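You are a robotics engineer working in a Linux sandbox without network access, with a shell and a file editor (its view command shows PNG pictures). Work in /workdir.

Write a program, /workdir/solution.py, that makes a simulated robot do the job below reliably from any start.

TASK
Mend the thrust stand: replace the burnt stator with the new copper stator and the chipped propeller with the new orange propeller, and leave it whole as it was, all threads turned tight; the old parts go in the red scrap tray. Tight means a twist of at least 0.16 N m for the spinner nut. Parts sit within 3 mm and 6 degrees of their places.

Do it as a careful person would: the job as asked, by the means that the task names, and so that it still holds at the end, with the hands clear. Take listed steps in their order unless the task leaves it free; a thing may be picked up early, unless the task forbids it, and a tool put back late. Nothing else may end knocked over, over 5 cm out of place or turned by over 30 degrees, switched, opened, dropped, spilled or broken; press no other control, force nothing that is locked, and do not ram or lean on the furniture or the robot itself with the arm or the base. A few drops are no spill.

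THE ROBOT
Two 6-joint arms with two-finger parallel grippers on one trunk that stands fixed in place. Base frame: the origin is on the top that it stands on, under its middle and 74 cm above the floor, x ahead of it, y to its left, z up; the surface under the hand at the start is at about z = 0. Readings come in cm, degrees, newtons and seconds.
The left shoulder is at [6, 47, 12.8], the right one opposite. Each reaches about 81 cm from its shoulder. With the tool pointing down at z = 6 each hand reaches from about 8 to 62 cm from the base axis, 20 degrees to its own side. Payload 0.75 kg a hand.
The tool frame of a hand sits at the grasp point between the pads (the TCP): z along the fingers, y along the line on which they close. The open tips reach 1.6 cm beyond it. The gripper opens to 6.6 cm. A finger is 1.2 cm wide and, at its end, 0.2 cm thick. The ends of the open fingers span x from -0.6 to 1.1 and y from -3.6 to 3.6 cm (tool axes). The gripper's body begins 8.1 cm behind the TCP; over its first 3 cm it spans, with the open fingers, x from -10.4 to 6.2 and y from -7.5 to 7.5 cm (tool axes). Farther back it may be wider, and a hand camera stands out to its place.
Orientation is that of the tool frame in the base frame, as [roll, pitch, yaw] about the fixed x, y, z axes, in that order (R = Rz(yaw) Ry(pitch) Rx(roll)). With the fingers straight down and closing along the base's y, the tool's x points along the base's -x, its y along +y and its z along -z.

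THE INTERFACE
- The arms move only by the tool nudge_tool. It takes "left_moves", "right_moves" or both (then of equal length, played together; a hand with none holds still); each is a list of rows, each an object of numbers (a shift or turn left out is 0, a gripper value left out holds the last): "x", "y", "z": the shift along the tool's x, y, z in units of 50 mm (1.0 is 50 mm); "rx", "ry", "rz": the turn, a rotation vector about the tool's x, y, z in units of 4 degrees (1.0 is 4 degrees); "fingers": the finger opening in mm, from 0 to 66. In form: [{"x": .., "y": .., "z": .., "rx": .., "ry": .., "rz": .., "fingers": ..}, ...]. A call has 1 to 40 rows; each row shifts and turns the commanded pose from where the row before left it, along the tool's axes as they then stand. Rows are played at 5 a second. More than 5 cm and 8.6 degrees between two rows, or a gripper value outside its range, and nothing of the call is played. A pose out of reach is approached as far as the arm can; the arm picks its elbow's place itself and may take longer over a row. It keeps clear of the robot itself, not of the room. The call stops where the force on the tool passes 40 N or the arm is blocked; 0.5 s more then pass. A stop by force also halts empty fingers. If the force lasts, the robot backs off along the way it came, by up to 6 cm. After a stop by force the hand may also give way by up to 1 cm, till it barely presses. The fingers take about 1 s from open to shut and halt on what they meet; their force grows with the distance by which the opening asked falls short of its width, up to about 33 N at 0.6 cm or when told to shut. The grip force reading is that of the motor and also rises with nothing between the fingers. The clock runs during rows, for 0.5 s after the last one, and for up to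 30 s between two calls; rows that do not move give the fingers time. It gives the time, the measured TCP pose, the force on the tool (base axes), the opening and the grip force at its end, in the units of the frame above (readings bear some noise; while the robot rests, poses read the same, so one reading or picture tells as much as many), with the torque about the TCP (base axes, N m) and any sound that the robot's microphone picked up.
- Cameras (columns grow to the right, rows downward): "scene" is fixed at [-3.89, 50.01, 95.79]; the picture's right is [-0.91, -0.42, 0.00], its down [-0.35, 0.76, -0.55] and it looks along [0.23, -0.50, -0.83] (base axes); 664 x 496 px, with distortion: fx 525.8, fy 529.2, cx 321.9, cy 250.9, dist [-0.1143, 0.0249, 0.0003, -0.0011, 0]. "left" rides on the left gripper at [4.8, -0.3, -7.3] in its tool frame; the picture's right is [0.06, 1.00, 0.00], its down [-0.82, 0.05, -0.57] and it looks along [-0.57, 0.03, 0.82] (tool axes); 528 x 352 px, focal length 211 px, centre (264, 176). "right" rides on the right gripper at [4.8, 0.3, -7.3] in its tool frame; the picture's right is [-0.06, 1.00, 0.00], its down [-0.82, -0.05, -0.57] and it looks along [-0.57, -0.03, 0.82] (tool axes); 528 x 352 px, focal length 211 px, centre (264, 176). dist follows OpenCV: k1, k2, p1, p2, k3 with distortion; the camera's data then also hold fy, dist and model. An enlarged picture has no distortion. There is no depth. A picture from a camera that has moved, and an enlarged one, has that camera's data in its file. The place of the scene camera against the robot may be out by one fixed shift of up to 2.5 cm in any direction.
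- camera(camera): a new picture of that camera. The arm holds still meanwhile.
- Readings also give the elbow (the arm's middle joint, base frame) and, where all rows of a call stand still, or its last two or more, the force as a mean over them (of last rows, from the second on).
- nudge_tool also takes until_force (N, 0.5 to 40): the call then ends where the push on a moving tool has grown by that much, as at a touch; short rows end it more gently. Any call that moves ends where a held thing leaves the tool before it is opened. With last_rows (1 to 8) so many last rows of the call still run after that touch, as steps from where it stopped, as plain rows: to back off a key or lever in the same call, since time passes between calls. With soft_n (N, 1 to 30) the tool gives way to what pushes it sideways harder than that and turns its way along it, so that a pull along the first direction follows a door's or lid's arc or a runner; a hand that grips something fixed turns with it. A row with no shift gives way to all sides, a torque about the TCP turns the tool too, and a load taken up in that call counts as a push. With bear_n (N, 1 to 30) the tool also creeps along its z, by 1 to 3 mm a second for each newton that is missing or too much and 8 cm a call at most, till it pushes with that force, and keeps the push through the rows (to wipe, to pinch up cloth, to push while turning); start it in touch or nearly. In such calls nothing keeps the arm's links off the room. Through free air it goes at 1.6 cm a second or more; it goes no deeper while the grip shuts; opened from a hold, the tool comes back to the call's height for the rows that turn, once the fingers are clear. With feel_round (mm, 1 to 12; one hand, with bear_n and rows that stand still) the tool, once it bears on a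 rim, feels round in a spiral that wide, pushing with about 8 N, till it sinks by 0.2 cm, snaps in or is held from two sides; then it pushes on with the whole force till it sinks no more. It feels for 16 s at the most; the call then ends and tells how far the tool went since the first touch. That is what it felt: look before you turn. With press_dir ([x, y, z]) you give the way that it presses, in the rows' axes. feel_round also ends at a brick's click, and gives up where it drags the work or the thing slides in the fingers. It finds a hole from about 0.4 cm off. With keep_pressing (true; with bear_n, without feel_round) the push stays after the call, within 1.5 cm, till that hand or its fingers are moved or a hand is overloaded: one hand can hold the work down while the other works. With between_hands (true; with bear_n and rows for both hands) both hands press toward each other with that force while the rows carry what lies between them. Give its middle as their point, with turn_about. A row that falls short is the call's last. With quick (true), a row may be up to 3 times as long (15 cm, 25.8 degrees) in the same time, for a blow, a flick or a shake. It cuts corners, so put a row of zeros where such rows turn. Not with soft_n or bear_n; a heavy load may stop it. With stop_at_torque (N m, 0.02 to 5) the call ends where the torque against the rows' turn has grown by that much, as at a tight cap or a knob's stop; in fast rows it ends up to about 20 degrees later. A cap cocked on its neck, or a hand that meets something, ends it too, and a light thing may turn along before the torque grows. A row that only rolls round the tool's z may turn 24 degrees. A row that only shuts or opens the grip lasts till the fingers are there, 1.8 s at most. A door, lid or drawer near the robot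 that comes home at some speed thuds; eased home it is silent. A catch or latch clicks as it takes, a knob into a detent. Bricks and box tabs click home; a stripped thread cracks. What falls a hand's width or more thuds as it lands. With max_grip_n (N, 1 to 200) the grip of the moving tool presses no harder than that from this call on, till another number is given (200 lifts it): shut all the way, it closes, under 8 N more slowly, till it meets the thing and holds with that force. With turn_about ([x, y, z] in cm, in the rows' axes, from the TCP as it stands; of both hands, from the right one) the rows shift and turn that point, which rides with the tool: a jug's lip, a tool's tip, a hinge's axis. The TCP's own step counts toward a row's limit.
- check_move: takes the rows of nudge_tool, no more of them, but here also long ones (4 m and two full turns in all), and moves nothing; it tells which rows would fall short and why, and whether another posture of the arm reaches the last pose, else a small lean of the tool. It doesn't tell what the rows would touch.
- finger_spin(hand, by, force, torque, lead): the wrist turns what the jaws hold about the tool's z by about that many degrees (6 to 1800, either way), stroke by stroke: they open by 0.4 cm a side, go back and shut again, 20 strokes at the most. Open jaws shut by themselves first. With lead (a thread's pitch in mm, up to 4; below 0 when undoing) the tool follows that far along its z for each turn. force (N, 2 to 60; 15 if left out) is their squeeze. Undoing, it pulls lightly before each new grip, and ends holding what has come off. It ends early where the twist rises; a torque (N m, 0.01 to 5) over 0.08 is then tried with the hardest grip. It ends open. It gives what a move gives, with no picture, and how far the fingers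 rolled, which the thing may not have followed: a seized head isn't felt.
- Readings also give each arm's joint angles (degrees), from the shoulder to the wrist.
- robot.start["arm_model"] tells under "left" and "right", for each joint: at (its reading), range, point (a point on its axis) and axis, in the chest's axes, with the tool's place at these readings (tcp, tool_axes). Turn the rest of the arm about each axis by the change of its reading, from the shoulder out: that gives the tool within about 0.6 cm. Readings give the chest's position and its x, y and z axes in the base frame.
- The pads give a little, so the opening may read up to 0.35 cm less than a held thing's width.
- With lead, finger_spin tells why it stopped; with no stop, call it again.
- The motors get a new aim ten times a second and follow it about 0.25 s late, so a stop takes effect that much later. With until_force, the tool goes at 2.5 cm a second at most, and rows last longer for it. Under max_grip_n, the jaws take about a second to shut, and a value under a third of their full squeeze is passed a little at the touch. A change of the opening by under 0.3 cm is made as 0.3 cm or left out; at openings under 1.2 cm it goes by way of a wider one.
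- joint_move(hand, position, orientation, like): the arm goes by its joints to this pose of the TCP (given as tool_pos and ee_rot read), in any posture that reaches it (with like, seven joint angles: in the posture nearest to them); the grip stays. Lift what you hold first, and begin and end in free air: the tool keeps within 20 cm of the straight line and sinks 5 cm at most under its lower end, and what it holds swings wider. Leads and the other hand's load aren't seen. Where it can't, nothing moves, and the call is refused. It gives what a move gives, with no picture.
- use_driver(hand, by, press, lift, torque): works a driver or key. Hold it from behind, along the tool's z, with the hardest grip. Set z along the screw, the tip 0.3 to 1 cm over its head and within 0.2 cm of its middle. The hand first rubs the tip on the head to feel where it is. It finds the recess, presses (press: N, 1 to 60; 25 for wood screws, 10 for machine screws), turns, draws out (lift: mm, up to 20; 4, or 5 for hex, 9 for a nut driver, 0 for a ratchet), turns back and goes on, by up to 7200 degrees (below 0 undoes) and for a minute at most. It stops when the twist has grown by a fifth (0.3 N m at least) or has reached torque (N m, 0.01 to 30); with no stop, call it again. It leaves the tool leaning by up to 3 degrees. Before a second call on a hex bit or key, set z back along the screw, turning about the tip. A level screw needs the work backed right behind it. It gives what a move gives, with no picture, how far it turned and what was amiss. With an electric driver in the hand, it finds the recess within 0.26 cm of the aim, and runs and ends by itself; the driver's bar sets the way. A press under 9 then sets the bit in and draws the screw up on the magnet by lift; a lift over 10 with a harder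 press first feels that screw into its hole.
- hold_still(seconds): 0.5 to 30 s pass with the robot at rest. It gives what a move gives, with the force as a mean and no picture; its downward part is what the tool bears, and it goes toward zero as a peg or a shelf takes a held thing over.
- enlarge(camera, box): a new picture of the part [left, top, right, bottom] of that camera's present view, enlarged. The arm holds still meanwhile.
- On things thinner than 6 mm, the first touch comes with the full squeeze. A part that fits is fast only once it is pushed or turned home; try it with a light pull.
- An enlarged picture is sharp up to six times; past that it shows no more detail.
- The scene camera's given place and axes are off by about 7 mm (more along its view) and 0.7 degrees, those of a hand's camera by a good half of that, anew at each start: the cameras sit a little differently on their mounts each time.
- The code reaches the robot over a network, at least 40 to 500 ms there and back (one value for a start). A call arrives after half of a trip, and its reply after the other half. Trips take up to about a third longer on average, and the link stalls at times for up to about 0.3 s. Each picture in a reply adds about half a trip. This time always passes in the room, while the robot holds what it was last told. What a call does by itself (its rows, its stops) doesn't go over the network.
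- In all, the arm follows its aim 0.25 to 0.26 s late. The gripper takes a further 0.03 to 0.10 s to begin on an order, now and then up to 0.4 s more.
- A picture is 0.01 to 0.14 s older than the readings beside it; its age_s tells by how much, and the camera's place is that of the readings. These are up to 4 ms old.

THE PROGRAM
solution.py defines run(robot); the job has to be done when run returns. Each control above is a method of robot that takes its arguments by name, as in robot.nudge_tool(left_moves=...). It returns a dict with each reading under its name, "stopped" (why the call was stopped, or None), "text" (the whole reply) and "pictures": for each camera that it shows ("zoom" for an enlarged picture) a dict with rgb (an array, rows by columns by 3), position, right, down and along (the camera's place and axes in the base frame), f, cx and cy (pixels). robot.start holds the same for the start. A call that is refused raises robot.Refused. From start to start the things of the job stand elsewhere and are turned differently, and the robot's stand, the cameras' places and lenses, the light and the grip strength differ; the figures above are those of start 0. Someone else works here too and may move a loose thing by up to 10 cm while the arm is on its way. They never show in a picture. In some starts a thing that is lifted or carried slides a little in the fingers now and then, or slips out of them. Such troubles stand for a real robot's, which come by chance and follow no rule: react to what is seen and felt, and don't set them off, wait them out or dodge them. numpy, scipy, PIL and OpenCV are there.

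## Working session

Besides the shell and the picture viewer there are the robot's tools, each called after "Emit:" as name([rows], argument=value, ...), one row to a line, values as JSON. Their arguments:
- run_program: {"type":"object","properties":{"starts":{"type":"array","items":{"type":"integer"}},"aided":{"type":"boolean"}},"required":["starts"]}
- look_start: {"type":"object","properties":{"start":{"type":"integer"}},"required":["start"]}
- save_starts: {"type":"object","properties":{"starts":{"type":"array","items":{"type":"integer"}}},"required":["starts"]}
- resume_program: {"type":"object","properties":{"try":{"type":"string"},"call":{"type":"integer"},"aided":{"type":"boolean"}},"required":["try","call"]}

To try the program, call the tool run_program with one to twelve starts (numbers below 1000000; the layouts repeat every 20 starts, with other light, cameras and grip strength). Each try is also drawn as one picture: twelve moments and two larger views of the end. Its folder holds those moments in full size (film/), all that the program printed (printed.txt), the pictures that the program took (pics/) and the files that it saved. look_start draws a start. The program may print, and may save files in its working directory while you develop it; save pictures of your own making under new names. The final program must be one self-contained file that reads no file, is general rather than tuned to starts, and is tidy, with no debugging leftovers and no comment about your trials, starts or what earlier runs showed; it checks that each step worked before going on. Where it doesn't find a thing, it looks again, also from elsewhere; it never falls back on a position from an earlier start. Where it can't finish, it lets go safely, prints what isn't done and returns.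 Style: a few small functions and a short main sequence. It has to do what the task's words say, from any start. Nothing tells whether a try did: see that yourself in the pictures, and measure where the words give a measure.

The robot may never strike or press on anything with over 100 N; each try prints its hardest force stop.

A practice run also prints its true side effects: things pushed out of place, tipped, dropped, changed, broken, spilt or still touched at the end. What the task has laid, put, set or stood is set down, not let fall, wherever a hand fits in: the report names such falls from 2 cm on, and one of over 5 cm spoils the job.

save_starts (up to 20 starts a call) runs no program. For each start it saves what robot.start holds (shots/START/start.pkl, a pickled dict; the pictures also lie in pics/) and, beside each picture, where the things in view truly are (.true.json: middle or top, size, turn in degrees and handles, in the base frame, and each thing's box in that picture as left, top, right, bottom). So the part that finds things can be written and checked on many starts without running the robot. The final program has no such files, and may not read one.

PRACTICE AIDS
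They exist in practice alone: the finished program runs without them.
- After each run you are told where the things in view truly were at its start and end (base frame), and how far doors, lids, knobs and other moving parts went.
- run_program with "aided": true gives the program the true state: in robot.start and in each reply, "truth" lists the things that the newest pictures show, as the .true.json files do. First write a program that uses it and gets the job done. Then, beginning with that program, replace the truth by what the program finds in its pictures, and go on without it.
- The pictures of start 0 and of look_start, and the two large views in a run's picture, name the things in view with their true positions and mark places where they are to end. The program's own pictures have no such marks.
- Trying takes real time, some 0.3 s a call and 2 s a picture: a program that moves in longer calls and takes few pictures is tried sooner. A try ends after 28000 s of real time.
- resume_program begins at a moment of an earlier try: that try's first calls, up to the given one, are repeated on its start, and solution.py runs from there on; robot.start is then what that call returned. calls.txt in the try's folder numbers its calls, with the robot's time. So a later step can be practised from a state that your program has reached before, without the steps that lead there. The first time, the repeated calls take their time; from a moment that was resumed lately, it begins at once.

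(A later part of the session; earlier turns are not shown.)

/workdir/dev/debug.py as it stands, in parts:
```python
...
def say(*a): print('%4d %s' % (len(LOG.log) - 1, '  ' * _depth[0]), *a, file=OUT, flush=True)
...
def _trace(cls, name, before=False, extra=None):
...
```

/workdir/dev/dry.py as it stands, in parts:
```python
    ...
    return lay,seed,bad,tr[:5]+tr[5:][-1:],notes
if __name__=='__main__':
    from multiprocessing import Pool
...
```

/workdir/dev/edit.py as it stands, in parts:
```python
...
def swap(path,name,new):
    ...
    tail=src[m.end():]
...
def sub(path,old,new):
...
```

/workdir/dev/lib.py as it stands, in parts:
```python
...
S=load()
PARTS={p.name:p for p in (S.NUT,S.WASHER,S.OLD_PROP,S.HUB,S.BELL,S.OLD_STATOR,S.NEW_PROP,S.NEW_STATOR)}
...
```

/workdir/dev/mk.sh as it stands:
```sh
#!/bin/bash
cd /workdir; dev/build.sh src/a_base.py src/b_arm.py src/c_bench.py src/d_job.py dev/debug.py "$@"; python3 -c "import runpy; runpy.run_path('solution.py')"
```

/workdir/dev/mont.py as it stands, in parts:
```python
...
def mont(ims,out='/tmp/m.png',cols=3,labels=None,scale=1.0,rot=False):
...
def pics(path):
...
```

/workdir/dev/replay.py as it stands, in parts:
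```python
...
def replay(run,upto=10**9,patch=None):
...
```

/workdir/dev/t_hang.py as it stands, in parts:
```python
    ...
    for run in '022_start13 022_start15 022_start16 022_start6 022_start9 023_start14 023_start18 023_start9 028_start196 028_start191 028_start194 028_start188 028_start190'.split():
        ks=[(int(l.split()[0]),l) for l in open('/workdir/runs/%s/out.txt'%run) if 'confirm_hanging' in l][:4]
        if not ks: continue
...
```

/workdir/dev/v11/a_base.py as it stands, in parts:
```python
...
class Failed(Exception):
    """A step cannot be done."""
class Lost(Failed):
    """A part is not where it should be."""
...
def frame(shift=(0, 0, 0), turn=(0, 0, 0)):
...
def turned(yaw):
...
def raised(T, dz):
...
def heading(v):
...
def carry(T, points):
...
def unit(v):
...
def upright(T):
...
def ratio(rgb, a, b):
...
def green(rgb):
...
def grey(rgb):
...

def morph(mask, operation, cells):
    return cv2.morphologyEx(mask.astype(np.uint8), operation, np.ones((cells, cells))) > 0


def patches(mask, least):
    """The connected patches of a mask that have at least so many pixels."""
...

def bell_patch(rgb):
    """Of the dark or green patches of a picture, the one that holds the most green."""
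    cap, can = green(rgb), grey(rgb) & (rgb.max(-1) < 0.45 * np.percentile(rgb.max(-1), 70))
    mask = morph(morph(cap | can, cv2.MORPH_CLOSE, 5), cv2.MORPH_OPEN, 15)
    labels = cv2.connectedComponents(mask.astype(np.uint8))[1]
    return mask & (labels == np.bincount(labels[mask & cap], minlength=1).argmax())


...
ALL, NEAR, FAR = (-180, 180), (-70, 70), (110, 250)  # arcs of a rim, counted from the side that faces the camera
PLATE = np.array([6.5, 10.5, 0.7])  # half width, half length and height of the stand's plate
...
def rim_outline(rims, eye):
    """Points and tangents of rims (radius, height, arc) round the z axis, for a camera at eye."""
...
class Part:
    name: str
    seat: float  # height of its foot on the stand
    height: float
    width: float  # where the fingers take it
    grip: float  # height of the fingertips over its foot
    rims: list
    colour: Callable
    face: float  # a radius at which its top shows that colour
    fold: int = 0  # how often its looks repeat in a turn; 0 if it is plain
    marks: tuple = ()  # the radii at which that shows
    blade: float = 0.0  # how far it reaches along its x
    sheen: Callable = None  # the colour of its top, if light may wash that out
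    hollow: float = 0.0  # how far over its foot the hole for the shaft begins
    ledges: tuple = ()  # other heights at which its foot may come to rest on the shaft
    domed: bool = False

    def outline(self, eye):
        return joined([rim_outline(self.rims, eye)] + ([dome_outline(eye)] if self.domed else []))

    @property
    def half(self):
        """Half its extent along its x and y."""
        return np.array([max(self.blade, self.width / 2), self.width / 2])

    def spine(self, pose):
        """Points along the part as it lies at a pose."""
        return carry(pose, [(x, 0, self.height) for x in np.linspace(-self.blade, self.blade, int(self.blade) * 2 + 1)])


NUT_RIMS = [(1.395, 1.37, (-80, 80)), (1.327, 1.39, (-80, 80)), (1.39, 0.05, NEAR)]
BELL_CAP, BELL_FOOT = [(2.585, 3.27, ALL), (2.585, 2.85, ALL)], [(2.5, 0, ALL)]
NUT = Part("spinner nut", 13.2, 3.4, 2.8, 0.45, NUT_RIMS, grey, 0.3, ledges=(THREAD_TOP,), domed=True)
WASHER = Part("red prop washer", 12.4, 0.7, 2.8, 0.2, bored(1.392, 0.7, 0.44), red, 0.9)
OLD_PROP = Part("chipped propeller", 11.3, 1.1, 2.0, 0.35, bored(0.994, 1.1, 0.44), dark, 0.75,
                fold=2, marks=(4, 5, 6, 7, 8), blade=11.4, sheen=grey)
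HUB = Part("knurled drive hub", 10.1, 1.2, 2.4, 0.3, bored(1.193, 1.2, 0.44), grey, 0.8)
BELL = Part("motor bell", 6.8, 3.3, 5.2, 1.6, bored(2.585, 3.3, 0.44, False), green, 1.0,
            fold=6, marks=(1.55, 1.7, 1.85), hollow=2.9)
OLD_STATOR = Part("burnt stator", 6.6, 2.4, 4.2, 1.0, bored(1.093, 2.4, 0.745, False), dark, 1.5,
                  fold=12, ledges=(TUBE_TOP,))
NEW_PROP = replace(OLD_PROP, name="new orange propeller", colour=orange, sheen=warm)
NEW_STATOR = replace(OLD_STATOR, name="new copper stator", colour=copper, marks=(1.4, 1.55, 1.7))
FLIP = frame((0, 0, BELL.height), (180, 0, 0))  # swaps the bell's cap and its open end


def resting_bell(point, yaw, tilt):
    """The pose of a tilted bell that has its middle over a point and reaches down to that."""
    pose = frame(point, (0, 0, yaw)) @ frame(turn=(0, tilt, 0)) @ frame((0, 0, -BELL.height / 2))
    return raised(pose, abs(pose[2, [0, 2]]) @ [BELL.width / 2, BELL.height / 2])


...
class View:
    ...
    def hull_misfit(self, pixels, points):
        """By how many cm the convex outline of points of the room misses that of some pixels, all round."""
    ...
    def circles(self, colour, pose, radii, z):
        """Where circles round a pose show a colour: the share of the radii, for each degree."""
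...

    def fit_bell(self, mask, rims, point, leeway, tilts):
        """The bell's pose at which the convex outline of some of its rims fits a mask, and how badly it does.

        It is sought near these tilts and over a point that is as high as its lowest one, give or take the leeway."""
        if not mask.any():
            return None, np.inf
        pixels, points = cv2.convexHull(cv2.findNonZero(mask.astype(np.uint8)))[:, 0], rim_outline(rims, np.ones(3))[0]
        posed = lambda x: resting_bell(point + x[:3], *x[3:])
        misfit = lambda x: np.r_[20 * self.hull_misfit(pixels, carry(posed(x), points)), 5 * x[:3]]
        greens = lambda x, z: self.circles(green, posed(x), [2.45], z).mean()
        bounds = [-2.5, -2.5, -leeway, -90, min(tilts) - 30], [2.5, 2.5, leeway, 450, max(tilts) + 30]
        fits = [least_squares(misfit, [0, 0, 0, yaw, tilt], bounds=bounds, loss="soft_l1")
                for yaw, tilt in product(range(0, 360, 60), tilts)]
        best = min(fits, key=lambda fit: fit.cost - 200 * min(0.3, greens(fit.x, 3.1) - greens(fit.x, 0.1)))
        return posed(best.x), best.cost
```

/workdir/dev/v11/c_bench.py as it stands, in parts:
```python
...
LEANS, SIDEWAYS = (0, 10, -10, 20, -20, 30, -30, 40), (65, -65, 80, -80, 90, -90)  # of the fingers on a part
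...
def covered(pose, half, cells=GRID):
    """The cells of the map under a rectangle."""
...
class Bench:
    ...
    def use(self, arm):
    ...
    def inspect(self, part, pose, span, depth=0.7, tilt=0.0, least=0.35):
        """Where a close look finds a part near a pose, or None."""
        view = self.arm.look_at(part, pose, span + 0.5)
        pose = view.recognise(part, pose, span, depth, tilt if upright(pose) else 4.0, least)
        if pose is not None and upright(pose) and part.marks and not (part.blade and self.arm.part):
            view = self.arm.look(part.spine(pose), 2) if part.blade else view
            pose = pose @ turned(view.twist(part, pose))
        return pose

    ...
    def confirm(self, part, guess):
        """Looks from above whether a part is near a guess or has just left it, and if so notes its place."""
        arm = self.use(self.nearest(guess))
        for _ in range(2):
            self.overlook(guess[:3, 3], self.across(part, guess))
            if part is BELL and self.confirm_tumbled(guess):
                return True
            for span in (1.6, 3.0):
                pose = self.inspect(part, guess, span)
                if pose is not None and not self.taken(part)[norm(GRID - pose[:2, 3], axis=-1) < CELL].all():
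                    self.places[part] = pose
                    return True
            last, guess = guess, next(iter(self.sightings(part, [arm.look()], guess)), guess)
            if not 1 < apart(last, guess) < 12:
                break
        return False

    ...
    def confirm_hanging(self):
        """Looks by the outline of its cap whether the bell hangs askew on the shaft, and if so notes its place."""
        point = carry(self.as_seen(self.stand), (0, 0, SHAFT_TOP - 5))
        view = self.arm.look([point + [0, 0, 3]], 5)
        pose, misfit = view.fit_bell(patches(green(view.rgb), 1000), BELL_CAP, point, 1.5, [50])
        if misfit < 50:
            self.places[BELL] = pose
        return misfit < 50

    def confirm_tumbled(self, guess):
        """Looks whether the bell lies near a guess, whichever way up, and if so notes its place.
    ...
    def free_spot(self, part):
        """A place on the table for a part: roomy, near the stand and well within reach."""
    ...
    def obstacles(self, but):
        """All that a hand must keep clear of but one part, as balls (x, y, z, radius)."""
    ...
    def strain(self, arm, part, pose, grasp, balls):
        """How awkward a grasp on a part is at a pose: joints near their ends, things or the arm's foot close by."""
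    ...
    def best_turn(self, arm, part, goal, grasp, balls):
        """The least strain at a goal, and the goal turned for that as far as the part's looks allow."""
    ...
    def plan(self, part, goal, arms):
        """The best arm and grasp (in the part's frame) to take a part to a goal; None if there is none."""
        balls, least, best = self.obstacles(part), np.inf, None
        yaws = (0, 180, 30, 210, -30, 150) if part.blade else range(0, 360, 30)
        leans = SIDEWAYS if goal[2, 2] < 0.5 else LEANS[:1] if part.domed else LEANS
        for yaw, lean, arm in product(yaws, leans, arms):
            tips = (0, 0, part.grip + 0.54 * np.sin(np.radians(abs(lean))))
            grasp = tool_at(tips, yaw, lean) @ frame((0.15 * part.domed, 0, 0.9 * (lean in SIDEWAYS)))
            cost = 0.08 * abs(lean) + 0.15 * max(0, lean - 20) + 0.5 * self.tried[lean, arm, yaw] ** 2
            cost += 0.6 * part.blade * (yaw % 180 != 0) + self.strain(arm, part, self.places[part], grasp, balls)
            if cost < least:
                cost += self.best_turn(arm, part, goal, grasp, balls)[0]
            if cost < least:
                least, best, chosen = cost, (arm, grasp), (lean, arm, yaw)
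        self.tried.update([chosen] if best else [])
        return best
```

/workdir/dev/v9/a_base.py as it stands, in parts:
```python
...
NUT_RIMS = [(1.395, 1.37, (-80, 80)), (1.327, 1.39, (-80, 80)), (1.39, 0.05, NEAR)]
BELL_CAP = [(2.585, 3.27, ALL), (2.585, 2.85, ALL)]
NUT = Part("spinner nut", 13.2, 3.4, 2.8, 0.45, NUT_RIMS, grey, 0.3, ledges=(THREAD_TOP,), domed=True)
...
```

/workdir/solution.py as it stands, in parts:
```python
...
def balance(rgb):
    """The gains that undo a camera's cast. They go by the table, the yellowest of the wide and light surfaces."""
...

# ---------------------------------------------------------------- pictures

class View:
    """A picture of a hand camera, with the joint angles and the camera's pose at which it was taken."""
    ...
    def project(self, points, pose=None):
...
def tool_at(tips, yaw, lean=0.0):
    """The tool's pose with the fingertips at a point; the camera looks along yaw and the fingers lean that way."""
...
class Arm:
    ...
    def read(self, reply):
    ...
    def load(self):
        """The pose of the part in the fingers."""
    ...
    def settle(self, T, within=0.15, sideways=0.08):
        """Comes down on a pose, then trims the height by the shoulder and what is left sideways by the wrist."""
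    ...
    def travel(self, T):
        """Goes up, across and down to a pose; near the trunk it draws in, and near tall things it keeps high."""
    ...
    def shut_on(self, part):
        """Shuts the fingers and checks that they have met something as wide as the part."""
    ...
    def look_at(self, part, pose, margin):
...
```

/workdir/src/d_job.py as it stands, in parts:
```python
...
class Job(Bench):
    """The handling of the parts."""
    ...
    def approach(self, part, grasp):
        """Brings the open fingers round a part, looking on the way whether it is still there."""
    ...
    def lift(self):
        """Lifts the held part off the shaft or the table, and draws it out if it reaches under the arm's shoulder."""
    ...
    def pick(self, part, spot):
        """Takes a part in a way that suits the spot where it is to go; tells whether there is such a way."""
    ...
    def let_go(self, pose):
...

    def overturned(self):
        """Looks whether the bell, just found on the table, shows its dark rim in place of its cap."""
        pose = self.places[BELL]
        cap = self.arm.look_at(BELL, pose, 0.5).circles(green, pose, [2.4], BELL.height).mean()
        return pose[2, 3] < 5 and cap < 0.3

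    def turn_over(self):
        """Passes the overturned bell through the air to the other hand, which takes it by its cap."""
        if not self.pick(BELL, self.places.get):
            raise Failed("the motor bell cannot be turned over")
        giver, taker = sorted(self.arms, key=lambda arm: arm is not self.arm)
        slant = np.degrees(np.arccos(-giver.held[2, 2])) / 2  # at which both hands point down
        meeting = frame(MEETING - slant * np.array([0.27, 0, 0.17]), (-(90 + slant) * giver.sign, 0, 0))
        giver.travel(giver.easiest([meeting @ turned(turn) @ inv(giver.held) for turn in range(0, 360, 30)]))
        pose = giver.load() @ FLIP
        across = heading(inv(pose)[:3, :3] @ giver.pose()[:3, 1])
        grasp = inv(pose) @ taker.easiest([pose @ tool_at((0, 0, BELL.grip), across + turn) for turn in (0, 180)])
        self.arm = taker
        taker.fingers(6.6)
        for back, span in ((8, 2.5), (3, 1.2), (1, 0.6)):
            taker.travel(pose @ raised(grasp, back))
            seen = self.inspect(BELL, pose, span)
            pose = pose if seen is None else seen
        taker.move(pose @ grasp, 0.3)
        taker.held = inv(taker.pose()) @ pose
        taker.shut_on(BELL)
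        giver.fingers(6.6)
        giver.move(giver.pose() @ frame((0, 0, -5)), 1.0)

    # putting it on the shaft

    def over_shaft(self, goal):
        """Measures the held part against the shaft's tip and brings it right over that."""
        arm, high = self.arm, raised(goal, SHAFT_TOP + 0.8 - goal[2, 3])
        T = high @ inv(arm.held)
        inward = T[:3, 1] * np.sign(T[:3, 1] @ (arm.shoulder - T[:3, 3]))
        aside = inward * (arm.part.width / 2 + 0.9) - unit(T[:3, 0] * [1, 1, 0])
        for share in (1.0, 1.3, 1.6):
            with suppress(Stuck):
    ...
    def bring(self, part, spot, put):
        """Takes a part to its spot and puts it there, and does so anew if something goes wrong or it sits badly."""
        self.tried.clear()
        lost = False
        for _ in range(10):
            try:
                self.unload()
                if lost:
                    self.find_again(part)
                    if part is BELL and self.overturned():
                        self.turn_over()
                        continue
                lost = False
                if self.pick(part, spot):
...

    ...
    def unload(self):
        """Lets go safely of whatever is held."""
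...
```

```bash
cd /workdir && grep -n "inspect knurled" runs/027_start178/out.txt | tail -n 3 | cut -c1-200; sed -n 108,130p runs/027_start178/out.txt | cut -c1-220; python3 - <<'E'
import sys,glob; sys.path.insert(0,'dev')
from mont import *
ims=[];lab=[]
for run,idx in (('027_start175',[160,163,166,172,173,180]),('027_start181',[487,488]),('027_start178',range(239,256))):
    P={i:p for i,c,p,r in pics('runs/%s/log.pkl'%run)}
    for i in idx:
        if i in P: ims.append(P[i]['rgb']); lab.append(run[-3:]+' %d'%i)
mont(ims[:12],cols=4,labels=lab,scale=0.8)
E
```

```text
172: 461        inspect knurled drive hub <[ 35.50 -17.50   0.00] 0.0 t0.0> 1.600 -> None score 0.32 truth [ 43.90 -17.70   0.00] yaw -9.0 tilt 0
174: 466        inspect knurled drive hub <[ 23.00   2.50   0.00] 0.0 t0.0> 1.600 -> None score 0.35 truth [ 43.90 -17.70   0.00] yaw -9.0 tilt 0
176: 470        inspect knurled drive hub <[29.00 -2.50  0.00] 0.0 t0.0> 1.600 -> None score 0.15 truth [ 43.90 -17.70   0.00] yaw -9.0 tilt 0
 238      confirm_on_shaft knurled drive hub -> False 
 247      > find knurled drive hub (view, view, view) t=
 247        sightings knurled drive hub (view, view, view) <[28.52 -9.63  0.00] 0.0 t0.0> -> [12] 
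 250        inspect knurled drive hub <[ 46.00 -17.50   0.00] 0.0 t0.0> 1.600 -> None score 0.11 truth [ 43.90 -17.70   0.00] yaw -9.0 tilt 0
 251        sightings knurled drive hub (view) <[ 46.00 -17.50   0.00] 0.0 t0.0> -> [12] 
 254        inspect knurled drive hub <[ 35.50 -17.50   0.00] 0.0 t0.0> 1.600 -> None score 0.31 truth [ 43.90 -17.70   0.00] yaw -9.0 tilt 0
 255        sightings knurled drive hub (view) <[ 35.50 -17.50   0.00] 0.0 t0.0> -> [12] 
 259        inspect knurled drive hub <[ 23.50  45.50   0.00] 0.0 t0.0> 1.600 -> None score 0.05 truth [ 43.90 -17.70   0.00] yaw -9.0 tilt 0
 260        sightings knurled drive hub (view) <[ 23.50  45.50   0.00] 0.0 t0.0> -> [12] 
 264        inspect knurled drive hub <[ 19.50  44.50   0.00] 0.0 t0.0> 1.600 -> None score 0.04 truth [ 43.90 -17.70   0.00] yaw -9.0 tilt 0
 265        sightings knurled drive hub (view) <[ 19.50  44.50   0.00] 0.0 t0.0> -> [12] 
 268        inspect knurled drive hub <[  9.50  38.00   0.00] 0.0 t0.0> 1.600 -> None score 0.08 truth [ 43.90 -17.70   0.00] yaw -9.0 tilt 0
 269        sightings knurled drive hub (view) <[  9.50  38.00   0.00] 0.0 t0.0> -> [12] 
 273        inspect knurled drive hub <[  3.00  14.50   0.00] 0.0 t0.0> 1.600 -> None score 0.05 truth [ 43.90 -17.70   0.00] yaw -9.0 tilt 0
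 274        sightings knurled drive hub (view) <[  3.00  14.50   0.00] 0.0 t0.0> -> [12] 
 277        inspect knurled drive hub <[  0.00  18.00   0.00] 0.0 t0.0> 1.600 -> None score 0.04 truth [ 43.90 -17.70   0.00] yaw -9.0 tilt 0
 278        sightings knurled drive hub (view) <[  0.00  18.00   0.00] 0.0 t0.0> -> [12] 
 308        sightings knurled drive hub [12] <[28.52 -9.63  0.00] 0.0 t0.0> -> [12] 
 311        inspect knurled drive hub <[  9.00 -31.50   0.00] 0.0 t0.0> 1.600 -> None score 0.09 truth [ 43.90 -17.70   0.00] yaw -9.0 tilt 0
 312        sightings knurled drive hub (view) <[  9.00 -31.50   0.00] 0.0 t0.0> -> [12] 
 315        inspect knurled drive hub <[  1.00 -24.50   0.00] 0.0 t0.0> 1.600 -> None score 0.02 truth [ 43.90 -17.70   0.00] yaw -9.0 tilt 0
 316        sightings knurled drive hub (view) <[  1.00 -24.50   0.00] 0.0 t0.0> -> [12] 
 319        inspect knurled drive hub <[ 46.00 -18.00   0.00] 0.0 t0.0> 1.600 -> None score 0.11 truth [ 43.90 -17.70   0.00] yaw -9.0 tilt 0
```

View /tmp/m.png

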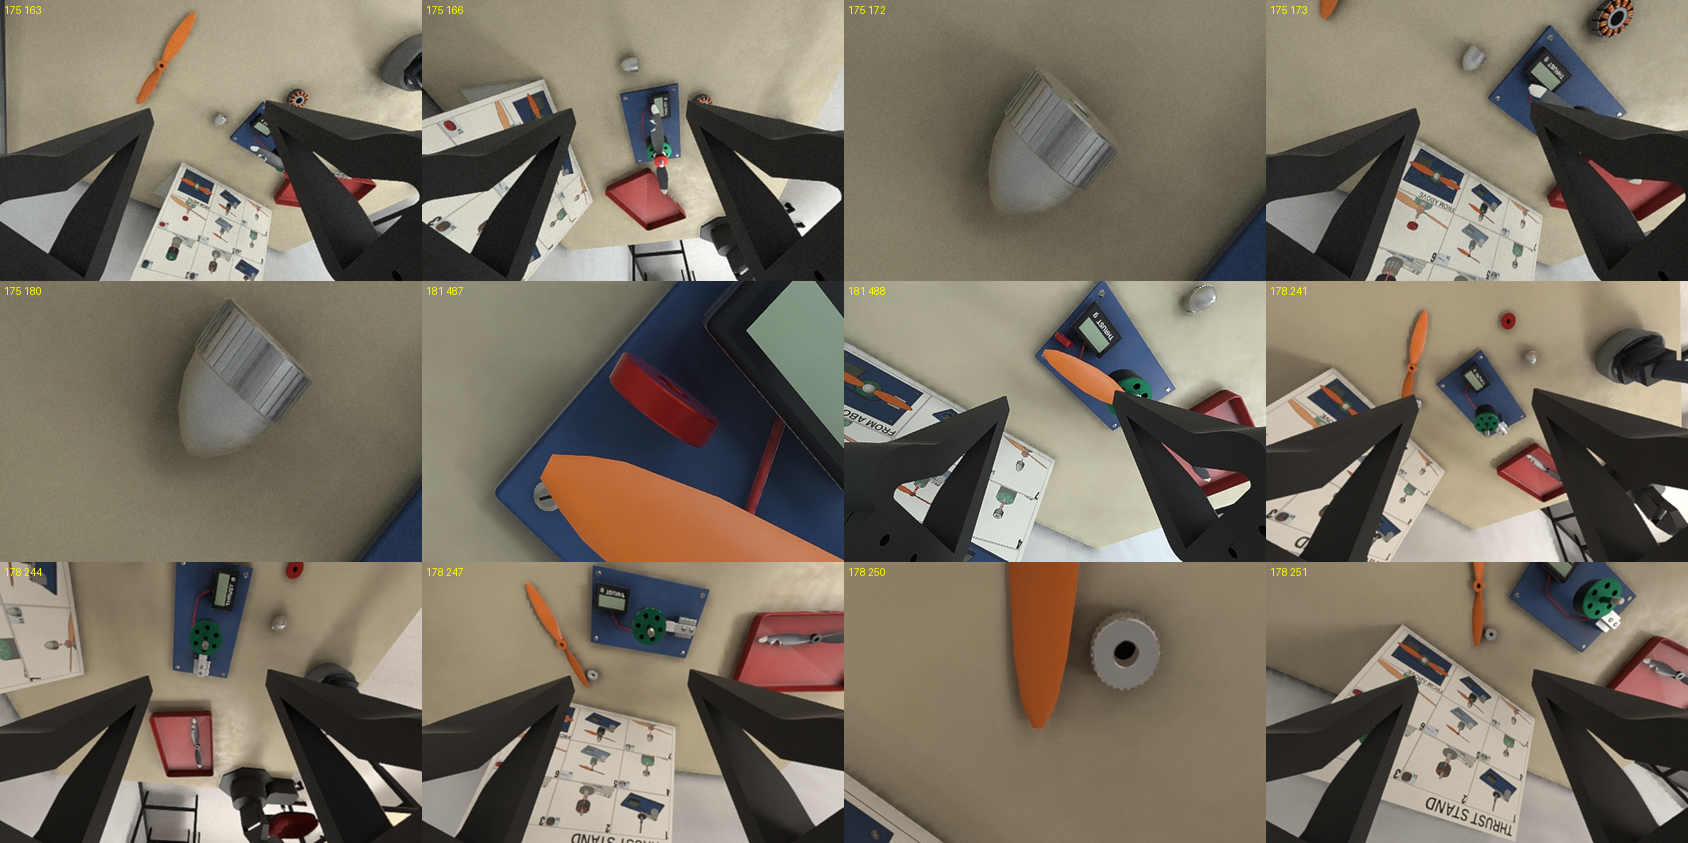

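```bash
cd /workdir && cp solution.py dev/final_v11.py && python3 - <<'E'
import sys; sys.path.insert(0,'dev')
from edit import *
# colours
sub('a_base.py','''def morph(mask, operation, cells):''','''def black(rgb):
    return grey(rgb) & (rgb.max(-1) < 0.45 * np.percentile(rgb.max(-1), 70))


def steel(rgb):
    return grey(rgb) & (cv2.blur(ratio(rgb, 0, 2), (5, 5)) < 0.16)


def morph(mask, operation, cells):''')
sub('a_base.py','''def bell_patch(rgb):
    """Of the dark or green patches of a picture, the one that holds the most green."""
    cap, can = green(rgb), grey(rgb) & (rgb.max(-1) < 0.45 * np.percentile(rgb.max(-1), 70))
    mask = morph(morph(cap | can, cv2.MORPH_CLOSE, 5), cv2.MORPH_OPEN, 15)
    labels = cv2.connectedComponents(mask.astype(np.uint8))[1]
    return mask & (labels == np.bincount(labels[mask & cap], minlength=1).argmax())
''','''def silhouette(rgb, colours):
    """Of the wide patches of a picture that are made up of some colours, the one with the most of the first."""
    masks = [colour(rgb) for colour in colours]
    mask = morph(morph(np.any(masks, axis=0), cv2.MORPH_CLOSE, 5), cv2.MORPH_OPEN, 15)
    labels = cv2.connectedComponents(mask.astype(np.uint8))[1]
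    return mask & (labels == np.bincount(labels[mask & masks[0]], minlength=1).argmax())
''')
sub('a_base.py','''    face: float  # a radius at which its top shows that colour
''','''    face: float  # a radius at which its top shows that colour
    flanks: tuple = ()  # its colours as seen from the side; none if it cannot lie on that
''')
sub('a_base.py','''    def spine(self, pose):''','''    @property
    def hull(self):
        """Rims that span its convex outline."""
        taper = [(1, 0), (1, 0.4), (0.82, 0.68), (0.52, 0.88), (0.1, 1)] if self.domed else [(1, 0), (1, 1)]
        return [(r * self.width / 2, z * self.height, ALL) for r, z in taper]

    def flipped(self, pose):
        return pose @ frame((0, 0, self.height), (180, 0, 0))

    def resting(self, point, yaw, tilt):
        """Its pose when it is tilted, has its middle over a point and reaches down to that."""
        pose = frame(point, (0, 0, yaw)) @ frame(turn=(0, tilt, 0)) @ frame((0, 0, -self.height / 2))
        return raised(pose, abs(pose[2, [0, 2]]) @ [self.width / 2, self.height / 2])

    def spine(self, pose):''')
sub('a_base.py','''BELL_CAP, BELL_FOOT = [(2.585, 3.27, ALL), (2.585, 2.85, ALL)], [(2.5, 0, ALL)]''','''BELL_CAP = [(2.585, 3.27, ALL), (2.585, 2.85, ALL)]''')
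sub('a_base.py','NUT_RIMS, grey, 0.3, ledges','NUT_RIMS, grey, 0.3, (steel,), ledges')
sub('a_base.py','red, 0.9)','red, 0.9, (red,))')
sub('a_base.py','grey, 0.8)','grey, 0.8, (steel,))')
sub('a_base.py','green, 1.0,\n','green, 1.0, (green, black),\n')
sub('a_base.py','dark, 1.5,\n','dark, 1.5, (black, steel),\n')
sub('a_base.py','colour=copper, marks','colour=copper, flanks=(copper, black, steel), marks')
sub('a_base.py','''FLIP = frame((0, 0, BELL.height), (180, 0, 0))  # swaps the bell's cap and its open end


def resting_bell(point, yaw, tilt):
    """The pose of a tilted bell that has its middle over a point and reaches down to that."""
    pose = frame(point, (0, 0, yaw)) @ frame(turn=(0, tilt, 0)) @ frame((0, 0, -BELL.height / 2))
    return raised(pose, abs(pose[2, [0, 2]]) @ [BELL.width / 2, BELL.height / 2])
''','')
swap('a_base.py','fit_bell','''
    def fit_hull(self, part, mask, rims, point, leeway, tilts):
        """The pose at which the convex outline of some rims of a part fits a mask, and how badly it does.

        It is sought near these tilts and over a point that is as high as its lowest one, give or take the leeway."""
        if not mask.any():
            return None, np.inf
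        pixels, points = cv2.convexHull(cv2.findNonZero(mask.astype(np.uint8)))[:, 0], rim_outline(rims, np.ones(3))[0]
        posed = lambda x: part.resting(point + x[:3], *x[3:])
        misfit = lambda x: np.r_[20 * self.hull_misfit(pixels, carry(posed(x), points)), 5 * x[:3]]
        cap = lambda x, z: self.circles(green, posed(x), [2.45], z).mean() if part is BELL else 0
        bounds = [-2.5, -2.5, -leeway, -90, min(tilts) - 30], [2.5, 2.5, leeway, 450, max(tilts) + 30]
        fits = [least_squares(misfit, [0, 0, 0, yaw, tilt], bounds=bounds, loss="soft_l1")
                for yaw, tilt in product(range(0, 360, 60), tilts)]
        best = min(fits, key=lambda fit: fit.cost - 200 * min(0.3, cap(fit.x, 3.1) - cap(fit.x, 0.1)))
        return posed(best.x), best.cost
''')
# bench
sub('c_bench.py','view.fit_bell(patches(','view.fit_hull(BELL, patches(')
sub('c_bench.py','''        view = self.arm.look_at(part, pose, span + 0.5)
        pose = view.recognise''','''        view = self.arm.look_at(part, pose, span + 0.5)
        if not upright(pose) and unit(carry(inv(pose), view.pose[:3, 3]))[2] < 0.3:  # its top is out of sight
            return None
        pose = view.recognise''')
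swap('c_bench.py','confirm_tumbled','''
    def tumbled(self, part, guess):
        """Where its silhouette shows a part near a guess, whichever way up, or None.

        Of two flat ends the upper one counts as the top, and so does the bell's open end unless it is turned down."""
        view = self.arm.look_at(part, guess, 3.5)
        ground = raised(guess, PLATE[2] * covered(self.stand, PLATE, guess[:2, 3]))[:3, 3]
        tilts = [90] if part.domed else [25, 90, 155]
        pose, misfit = view.fit_hull(part, silhouette(view.rgb, part.flanks), part.hull, ground, 0.1, tilts)
        self._misfit = misfit
        if misfit > 30 * part.width:
            return None
        return pose if part.domed or pose[2, 2] > 0.5 * (part is BELL) else part.flipped(pose)

    def close_looks(self, part, guess):
        """Yields where one look after another finds a part near a guess, or None."""
        if part is BELL:
            yield self.inspect(BELL, guess, 3.0, tilt=4.0, least=0.45)
            yield self.tumbled(BELL, guess)
        yield self.inspect(part, guess, 1.6)
        yield self.inspect(part, guess, 3.0)
        if part.flanks and part is not BELL:
            yield self.tumbled(part, guess)
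''')
sub('c_bench.py','''            if part is BELL and self.confirm_tumbled(guess):
                return True
            for span in (1.6, 3.0):
                pose = self.inspect(part, guess, span)
''','''            for pose in self.close_looks(part, guess):
''')
sub('c_bench.py','0.9 * (lean in SIDEWAYS)','part.width / 6 * (lean in SIDEWAYS)')
# job
sub('d_job.py','giver.load() @ FLIP','BELL.flipped(giver.load())')
swap('d_job.py','overturned','''
    def overturned(self, part):
        """Looks whether a part, just found, lies on its side, or is the bell and shows its rim in place of its cap."""
        pose = self.places[part]
        if part is not BELL:
            return pose[2, 2] < 0.5
        return pose[2, 3] < 5 and self.arm.look_at(BELL, pose, 0.5).circles(green, pose, [2.4], BELL.height).mean() < 0.3

    def stand_up(self):
        """Sets the part that is held sideways on the rim of its foot, so that it tips upright when it is let go."""
        arm, part, grasp = self.arm, self.arm.part, inv(self.arm.held)
        tilt = np.degrees(np.arccos(-grasp[2, 2])) - 35
        grasp = part.resting((0, 0, 0.1), 0, tilt) @ turned(-heading(grasp[:3, 2])) @ grasp
        goal = self.best_turn(arm, part, self.free_spot(part), grasp, self.obstacles(part))[1]
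        arm.travel(raised(goal @ grasp, 4))
        arm.settle(goal @ grasp, 0.2, 0.5)
        self.let_go(goal)
''')
sub('d_job.py','''        """Passes the overturned bell through the air to the other hand, which takes it by its cap."""
        if not self.pick(BELL, self.places.get):
            raise Failed("the motor bell cannot be turned over")
''','''        """Passes the overturned bell through the air to the other hand, which takes it by its cap."""
''')
sub('d_job.py','''                    if part is BELL and self.overturned():
                        self.turn_over()
                        continue
''','''                    if self.overturned(part):
                        self.set_right(part)
                        continue
''')
sub('d_job.py','''    # putting it on the shaft
''','''    def set_right(self, part):
        if not self.pick(part, self.places.get):
            raise Failed("the %s has tumbled to where it cannot be taken" % part.name)
        if part is BELL:
            self.turn_over()
        else:
            self.stand_up()

    # putting it on the shaft
''')
E
cat > dev/lay.py <<'E'


# ---- dev: lay small parts on their side ----
_trace(Job, 'set_right', True); _trace(Job, 'stand_up', True)
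def _true(part):
    t = LOG.truth.get(part.name); return t and '%s yaw %s tilt %s' % (t['centre'], t.get('yaw'), t.get('tilt'))
_trace(Bench, 'tumbled', extra=lambda s, r, p, g: 'misfit %.0f mid %s truth %s' % (getattr(s, '_misfit', -1), None if r is None else carry(r, (0, 0, p.height / 2)), _true(p)))
def _lay(self, part):
    rng = np.random.default_rng(int(abs(self.arm.error.sum() * 1e6)) + len(LOG.log))
    balls, pose, best = self.obstacles(part), self.places[part], []
    L = 40 if part is WASHER else 33
    for arm in self.arms:
        for yaw in range(0, 360, 30):
            grasp = tool_at((0, 0, part.grip + 0.54 * np.sin(np.radians(L))), yaw, -L)
            a = self.strain(arm, part, pose, grasp, balls)
            for yaw2 in range(0, 360, 15):
                goal = part.resting(pose[:3, 3] + [0, 0, 0.05], yaw2, -(L + 48)) @ turned(-yaw)
                best.append((a + self.strain(arm, part, goal, grasp, balls) + 6 * rng.random(), arm, grasp, goal))
    cost, arm, grasp, goal = min(best, key=lambda b: b[0]); say('lay', part.name, cost)
    if cost > 60: return
    self.tried.clear(); self.use(arm); self.approach(part, grasp); arm.shut_on(part); self.lift()
    arm.travel(raised(goal, 4) @ inv(arm.held)); arm.settle(goal @ inv(arm.held), 0.2, 0.5); self.let_go(goal)
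    self.places[part] = pose
def _case(self, part, then):
    try:
        _lay(self, part); pick = self.pick
        def _pick(*a):
            self.pick = pick; raise Lost('emulated')
        self.pick = _pick; n = len(LOG.log)
        then(self, part); print('CASE', part.name, 'ok in', len(LOG.log) - n, 'calls from', n)
    except Failed as e:
        print('CASE', part.name, 'FAILED', e); self.unload()
_aside, _scrap, _mount = Job.put_aside, Job.scrap, Job.mount
def _aside2(self, part):
    _aside(self, part)
    if part in (NUT, WASHER, HUB) and part not in _DONE: _DONE.append(part); _case(self, part, _aside)
def _scrap2(self, part):
    if part is not OLD_STATOR: return _scrap(self, part)
    _aside(self, part); _case(self, part, _scrap)
def _mount2(self, part):
    _case(self, part, _mount); raise Failed('end of test')
_DONE = []; Job.put_aside, Job.scrap, Job.mount = _aside2, _scrap2, _mount2
E
dev/mk.sh dev/lay.py; awk 'length > 120 {print FILENAME": "FNR}' src/*.py; cat dev/t_tumble.py | head -40; cat dev/dry.py | head -70
```

```text
src/a_base.py: 297
src/d_job.py: 109
import sys; sys.path.insert(0,'/workdir/dev')
from lib import *
import time,cv2
ims=[];lab=[]
for run,k,guess,d,t in pickle.load(open('/tmp/tumble.pkl','rb')):
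    v=view(d); t0=time.time(); m=S.bell_patch(v.rgb); rims=S.BELL_CAP+S.BELL_FOOT
    pose,cost=v.fit_bell(m,rims,guess*[1,1,0],0.1,(25,90,155))
    print(run[-3:],k,'cost %.0f'%cost,S.carry(pose,(0,0,1.65)),'tilt %.0f dir %.0f'%(np.degrees(np.arccos(np.clip(pose[2,2],-1,1))),S.heading(pose[:3,2])),'| truth',t['centre'],t['tilt'],t['yaw'],'%.1fs'%(time.time()-t0))
    im=d['rgb'].copy(); im[m^(cv2.erode(m.astype(np.uint8),np.ones((3,3)))>0)]=(255,255,0); pts=S.rim_outline(rims,np.ones(3))[0]
    for j,u in enumerate(v.project(S.carry(pose,pts))): cv2.circle(im,(int(u[0]),int(u[1])),2,(0,255,255) if pts[j,2]>1 else (255,0,255),-1)
    ims.append(im); lab.append('%s %d'%(run[-3:],k))
mont(ims,'/tmp/m.png',6,lab,0.45)
"""dry.py SEEDS: kinematic dry runs of the whole job on the recorded maps, with parts moved and dropped at random"""
import sys; sys.path.insert(0,'/workdir/dev')
import pickle,io,contextlib,numpy as np,time
from lib import S,PARTS
from numpy.linalg import norm,inv
import os; FLIP=os.environ.get('FLIP')
BODY=np.array([(x,y,z) for x in(-10.4,6.2) for y in(-7.5,7.5) for z in(-8.1,-11)])*[1,.8,1]
HAND=np.array([(x,y,z) for x in np.linspace(-10.4,6.2,7) for y in np.linspace(-7.5,7.5,7) for z in(-8.1,-11,-15)]+[(x*(.6+.3*u),y*(2.6+.44*u),1.65-u) for u in np.arange(0,9) for x in(-1,0,1) for y in(-1,1)])
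def one(arg):
    lay,seed=arg; st=pickle.load(open('/tmp/state_%02d.pkl'%lay,'rb')); rng=np.random.default_rng(seed*100+lay)
    class R: start=st['start']; Refused=RuntimeError
    J=S.Job(R()); J.stand,J.tray,J.blocked=st['stand'],st['tray'],st['blocked'].copy(); J.places={PARTS[k]:v for k,v in st['places'].items()}
    mos=S.mosaic; full=J.blocked.copy()
    for p in(S.NEW_PROP,S.NEW_STATOR): full|=S.covered(J.places[p],p.half*[1,1])
    S.mosaic=lambda *a,**k:~full; J.draw_map([]); S.mosaic=mos; J.blocked=st['blocked'].copy()
    for a,d in zip(J.arms,st['arms']):
        for k in('q','aim','error','lens','bias'): setattr(a,k,d[k])
        J.seen[a]=J.stand
    wall=S.GRID[~J.blocked][:,1].min()-0.5; notes=[]; step=['']; worst={}
    lf=np.c_[st['leaflet'],np.zeros(len(st['leaflet']))]
    def note(k,d,T):
        if d<worst.get(k,(99,))[0]: worst[k]=(round(float(d),1),step[0],T[:3,3].round().astype(int).tolist())
    A=S.Arm
    def follow(s,path,free=True):
        for q in path:
            T=s.pose(q); sp=s.part.spine(T@s.held) if s.part else np.empty((0,3))
            pts=np.vstack([S.carry(T,BODY),S.carry(T,[S.TIP]),sp]); note('wall',pts[:,1].min()-wall,T)
            d=S.clearance(T,s.gap,lf)
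            if len(sp): d=min(d,S.cdist(sp,lf[:,:3]).min()-1); note('load-pole',S.cdist(sp,S.POLE).min()-2.3,T)
            note('table',S.carry(T,BODY/[1,.8,1])[:,2].min(),T); note('leaflet',d,T); note('pole',S.clearance(T,s.gap,np.c_[S.POLE,np.full(len(S.POLE),2.3)]),T)
            note('limit',np.minimum(q-S.LOW,S.HIGH-q).min()+5,T)
            if len(sp)>1 and S.apart(T@s.held,J.stand)>3:
                top=max([14.2]+[p[2,3]+k.height for k,p in J.places.items() if J.on_shaft(p) and k is not s.part]); note('blade-shaft',S.cdist(sp-[0,0,.5],[[*J.stand[:2,3],z] for z in np.arange(7,top+.1,.5)]).min()-1,T)
            if len(sp)>1: note('blade-table',sp[:,2].min()+.5,T)
            o=[a for a in J.arms if a is not s][0]; ob=S.carry(o.pose(),HAND); note('hands',S.cdist(S.carry(T,HAND),ob).min(),T)
        s.q=s.aim=path[-1]; return True
    A.follow=follow
    def fingers(s,gap): s.part=None; s.gap=gap
    def shut(s,part): s.part=part; s.gap=part.width
    def roll(s,to,*a,**k): s.q=s.aim=np.r_[s.q[:5],-s.sign*to]; s.reply=dict(stopped='torque'); return True
    A.fingers,A.shut_on,A.roll=fingers,shut,roll; A.look=lambda s,*a,**k:None
    truth=dict(J.places); moved=set()
    def displace(part,around,r):
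        taken=J.blocked|J.taken(part)
        for _ in range(200):
            a=rng.uniform(0,6.28); p=S.frame((*(around[:2,3]+rng.uniform(3,r)*np.array([np.cos(a),np.sin(a)])),0),(0,0,S.heading(around[:3,0])+rng.uniform(-30,30)))
            if not (taken&S.covered(p,part.half+1.5)).any() and -28<p[0,3]<70: truth[part]=p; notes.append('%s->%s'%(part.name.split()[-1],p[:2,3].round().astype(int))); return
        truth[part]=J.places[part]
    def inspect(part,pose,*a,**k):
        if J.arm.part is part:
            if seed and part not in moved and rng.random()<0.04 and not J.on_shaft(pose) and pose[2,3]>1:
                moved.add(part); J.arm.part=None; displace(part,pose,14); raise S.Lost('slip')
            return pose
        if a[0]==1.2 and pose is J.places[part] and step[0].startswith('mount') and seed and part not in moved and rng.random()<0.3:
            moved.add(part); displace(part,pose,10); return None
        return pose
    J.inspect=inspect; J.sight_shaft=lambda *a:True; J.still_free=lambda *a:True; J.confirm_hanging=lambda:False
    J.sightings=lambda part,*a:[truth[part]]; cos=J.confirm_on_shaft; J.confirm_on_shaft=lambda part:J.on_shaft(J.places[part]) and cos(part) and not lost[0]
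    lost=[False]; fa=J.find_again
    def fa2(part):
        lost[0]=True
        try: fa(part)
        finally: lost[0]=False
    J.find_again=fa2
    J.comes_off=lambda:not step[0].startswith('mount'); J.grip_nut0=J.grip_nut
    def gn(g,a):
        r=J.grip_nut0(g,a); return S.raised(r,13.2-r[2,3])
    J.grip_nut=gn; J.overturned=lambda:False
    out=io.StringIO(); ok=True
    with contextlib.redirect_stdout(out):
```

```bash
cd /workdir && cat dev/lib.py | head -30; cat > dev/t_side.py <<'E'
"""t_side.py RUN...: silhouette fits on all overlook zooms of a find"""
import sys; sys.path.insert(0,'/workdir/dev')
from lib import *
from replay import replay
import re,cv2,os
from multiprocessing import Pool
def cases(run):
    f='/tmp/side_%s.pkl'%run
    if os.path.exists(f): return pickle.load(open(f,'rb'))
    g,J=replay(run); out=[]
    for l in open('/workdir/runs/%s/out.txt'%run):
        m=re.match(r' *(\d+) +(?:inspect (.*?) <\[([^\]]*)\].*> (?:1.600|3.000) -> None|tumbled (.*?) <\[([^\]]*)\])',l)
        if m and int(m[1]) in J.allviews and (m[4] or 'lay' not in open('/workdir/runs/%s/solution.py'%run).read()[-6000:]):
            k=int(m[1]); v=J.allviews[k]; name=m[2] or m[4]; guess=np.array((m[3] or m[5]).split(),float)
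            log=g['LOG'].log; out.append((run,k,name,guess,log[k][2]['pictures']['zoom'],S.balance(np.float32(log[0][2]['pictures'][v.side]['rgb'])),v.pose,v.truth.get(name),J.stand))
    pickle.dump(out,open(f,'wb')); return out
def fit(c):
    run,k,name,guess,pic,gains,pose,t,stand=c; part=PARTS[name]; v=S.View(pic,gains,None,pose)
    m=S.silhouette(v.rgb,part.flanks); guess=guess+[0,0,0.7*S.covered(stand,S.PLATE,guess[:2])]
    P,cost=v.fit_hull(part,m,part.hull,guess,0.1,[90] if part.domed else [25,90,155])
    im=np.clip(v.rgb,0,255).astype(np.uint8); im[m^(cv2.erode(m.astype(np.uint8),np.ones((3,3)))>0)]=(255,255,0)
    there=np.linalg.norm(np.array(t['centre'])[:2]-guess[:2])<5.5; txt=''
    if P is not None:
        for u in v.project(S.carry(P,S.rim_outline(part.hull,np.ones(3))[0])): cv2.circle(im,(int(u[0]),int(u[1])),2,(0,255,255),-1)
        txt='%s tilt %.0f dir %.0f'%(S.carry(P,(0,0,part.height/2))-t['centre'],np.degrees(np.arccos(np.clip(P[2,2],-1,1))),S.heading(P[:3,2]))
    return there,cost/part.width,'%s %d %s %.0f'%(run[-3:],k,name.split()[-1],cost/part.width),txt+' | tilt %s yaw %s'%(t['tilt'],t['yaw']),im
if __name__=='__main__':
    with Pool(8) as p:
        C=sum(p.map(cases,sys.argv[1:]),[]); C=[c for c in C if PARTS[c[2]].flanks]; R=p.map(fit,C)
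    T=sorted([r for r in R if r[0]],key=lambda r:-r[1]); F=sorted([r for r in R if not r[0]],key=lambda r:r[1])
    for r in T[:40]: print('TRUE ',r[2],r[3])
    print('false:',len(F),[round(r[1]) for r in F[:20]])
    show=T[:16]+F[:8]; mont([r[4] for r in show],'/tmp/m.png',6,[r[2] for r in show],0.55)
E
python3 dev/t_side.py 027_start175 027_start181 027_start178
```

```text
import pickle,glob,sys,types,numpy as np
sys.path.insert(0,'/workdir/dev')
from mont import mont
np.set_printoptions(suppress=True,linewidth=200,precision=2)
def load():
    m=types.ModuleType('s'); sys.modules['s']=m
    exec(''.join(open(f).read() for f in sorted(glob.glob('/workdir/src/*.py'))),m.__dict__); return m
S=load()
PARTS={p.name:p for p in (S.NUT,S.WASHER,S.OLD_PROP,S.HUB,S.BELL,S.OLD_STATOR,S.NEW_PROP,S.NEW_STATOR)}
def view(d):
    v=S.View.__new__(S.View); v.__dict__.update(d); v.rgb=d['rgb'].astype(np.float32); return v
def rec(run): return pickle.load(open('/tmp/rec_%s.pkl'%run,'rb'))
RUNS=sorted(f[9:-4] for f in glob.glob('/tmp/rec_*.pkl'))
TRUE  178 250 hub 864 [ 4.6  -2.3   0.84] tilt 115 dir -41 | tilt 0 yaw -9.0
TRUE  178 319 hub 71 [-0.40  1.29 -0.10] tilt 180 dir 101 | tilt 0 yaw -9.0
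TRUE  175 172 nut 68 [-0.98  1.15  0.66] tilt 120 dir -6 | tilt 90 yaw 86.0
TRUE  175 234 nut 66 [-1.17  1.32  0.  ] tilt 90 dir -3 | tilt 90 yaw 86.0
TRUE  175 294 nut 66 [-1.00  1.27  0.66] tilt 120 dir 6 | tilt 90 yaw 86.0
TRUE  175 343 nut 65 [-0.94  1.29  0.66] tilt 120 dir 6 | tilt 90 yaw 86.0
TRUE  175 242 nut 65 [-1.14  1.32  0.  ] tilt 90 dir -4 | tilt 90 yaw 86.0
TRUE  175 359 nut 64 [-0.96  1.26  0.66] tilt 120 dir 3 | tilt 90 yaw 86.0
TRUE  175 180 nut 63 [-1.16  1.28  0.  ] tilt 90 dir -1 | tilt 90 yaw 86.0
TRUE  175 226 nut 62 [-0.95  1.13  0.66] tilt 120 dir -3 | tilt 90 yaw 86.0
TRUE  175 351 nut 59 [-0.96  1.18  0.66] tilt 120 dir 5 | tilt 90 yaw 86.0
TRUE  175 286 nut 56 [-1.18  1.21  0.  ] tilt 90 dir -5 | tilt 90 yaw 86.0
TRUE  181 487 washer 13 [ 0.03 -0.16 -0.28] tilt 86 dir 13 | tilt 90 yaw -79.0
TRUE  181 596 washer 13 [ 0.03 -0.14 -0.28] tilt 87 dir 13 | tilt 90 yaw -79.0
TRUE  181 553 washer 10 [ 0.1   0.   -0.98] tilt 87 dir 13 | tilt 90 yaw -79.0
TRUE  178 391 hub 9 [-0.82  1.26  0.21] tilt 166 dir 73 | tilt 0 yaw -9.0
TRUE  178 457 hub 9 [-0.82  1.25  0.23] tilt 166 dir 71 | tilt 0 yaw -9.0
false: 63 [147, 149, 254, 289, 292, 294, 300, 303, 306, 309, 315, 322, 331, 341, 373, 373, 379, 391, 404, 408]
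```

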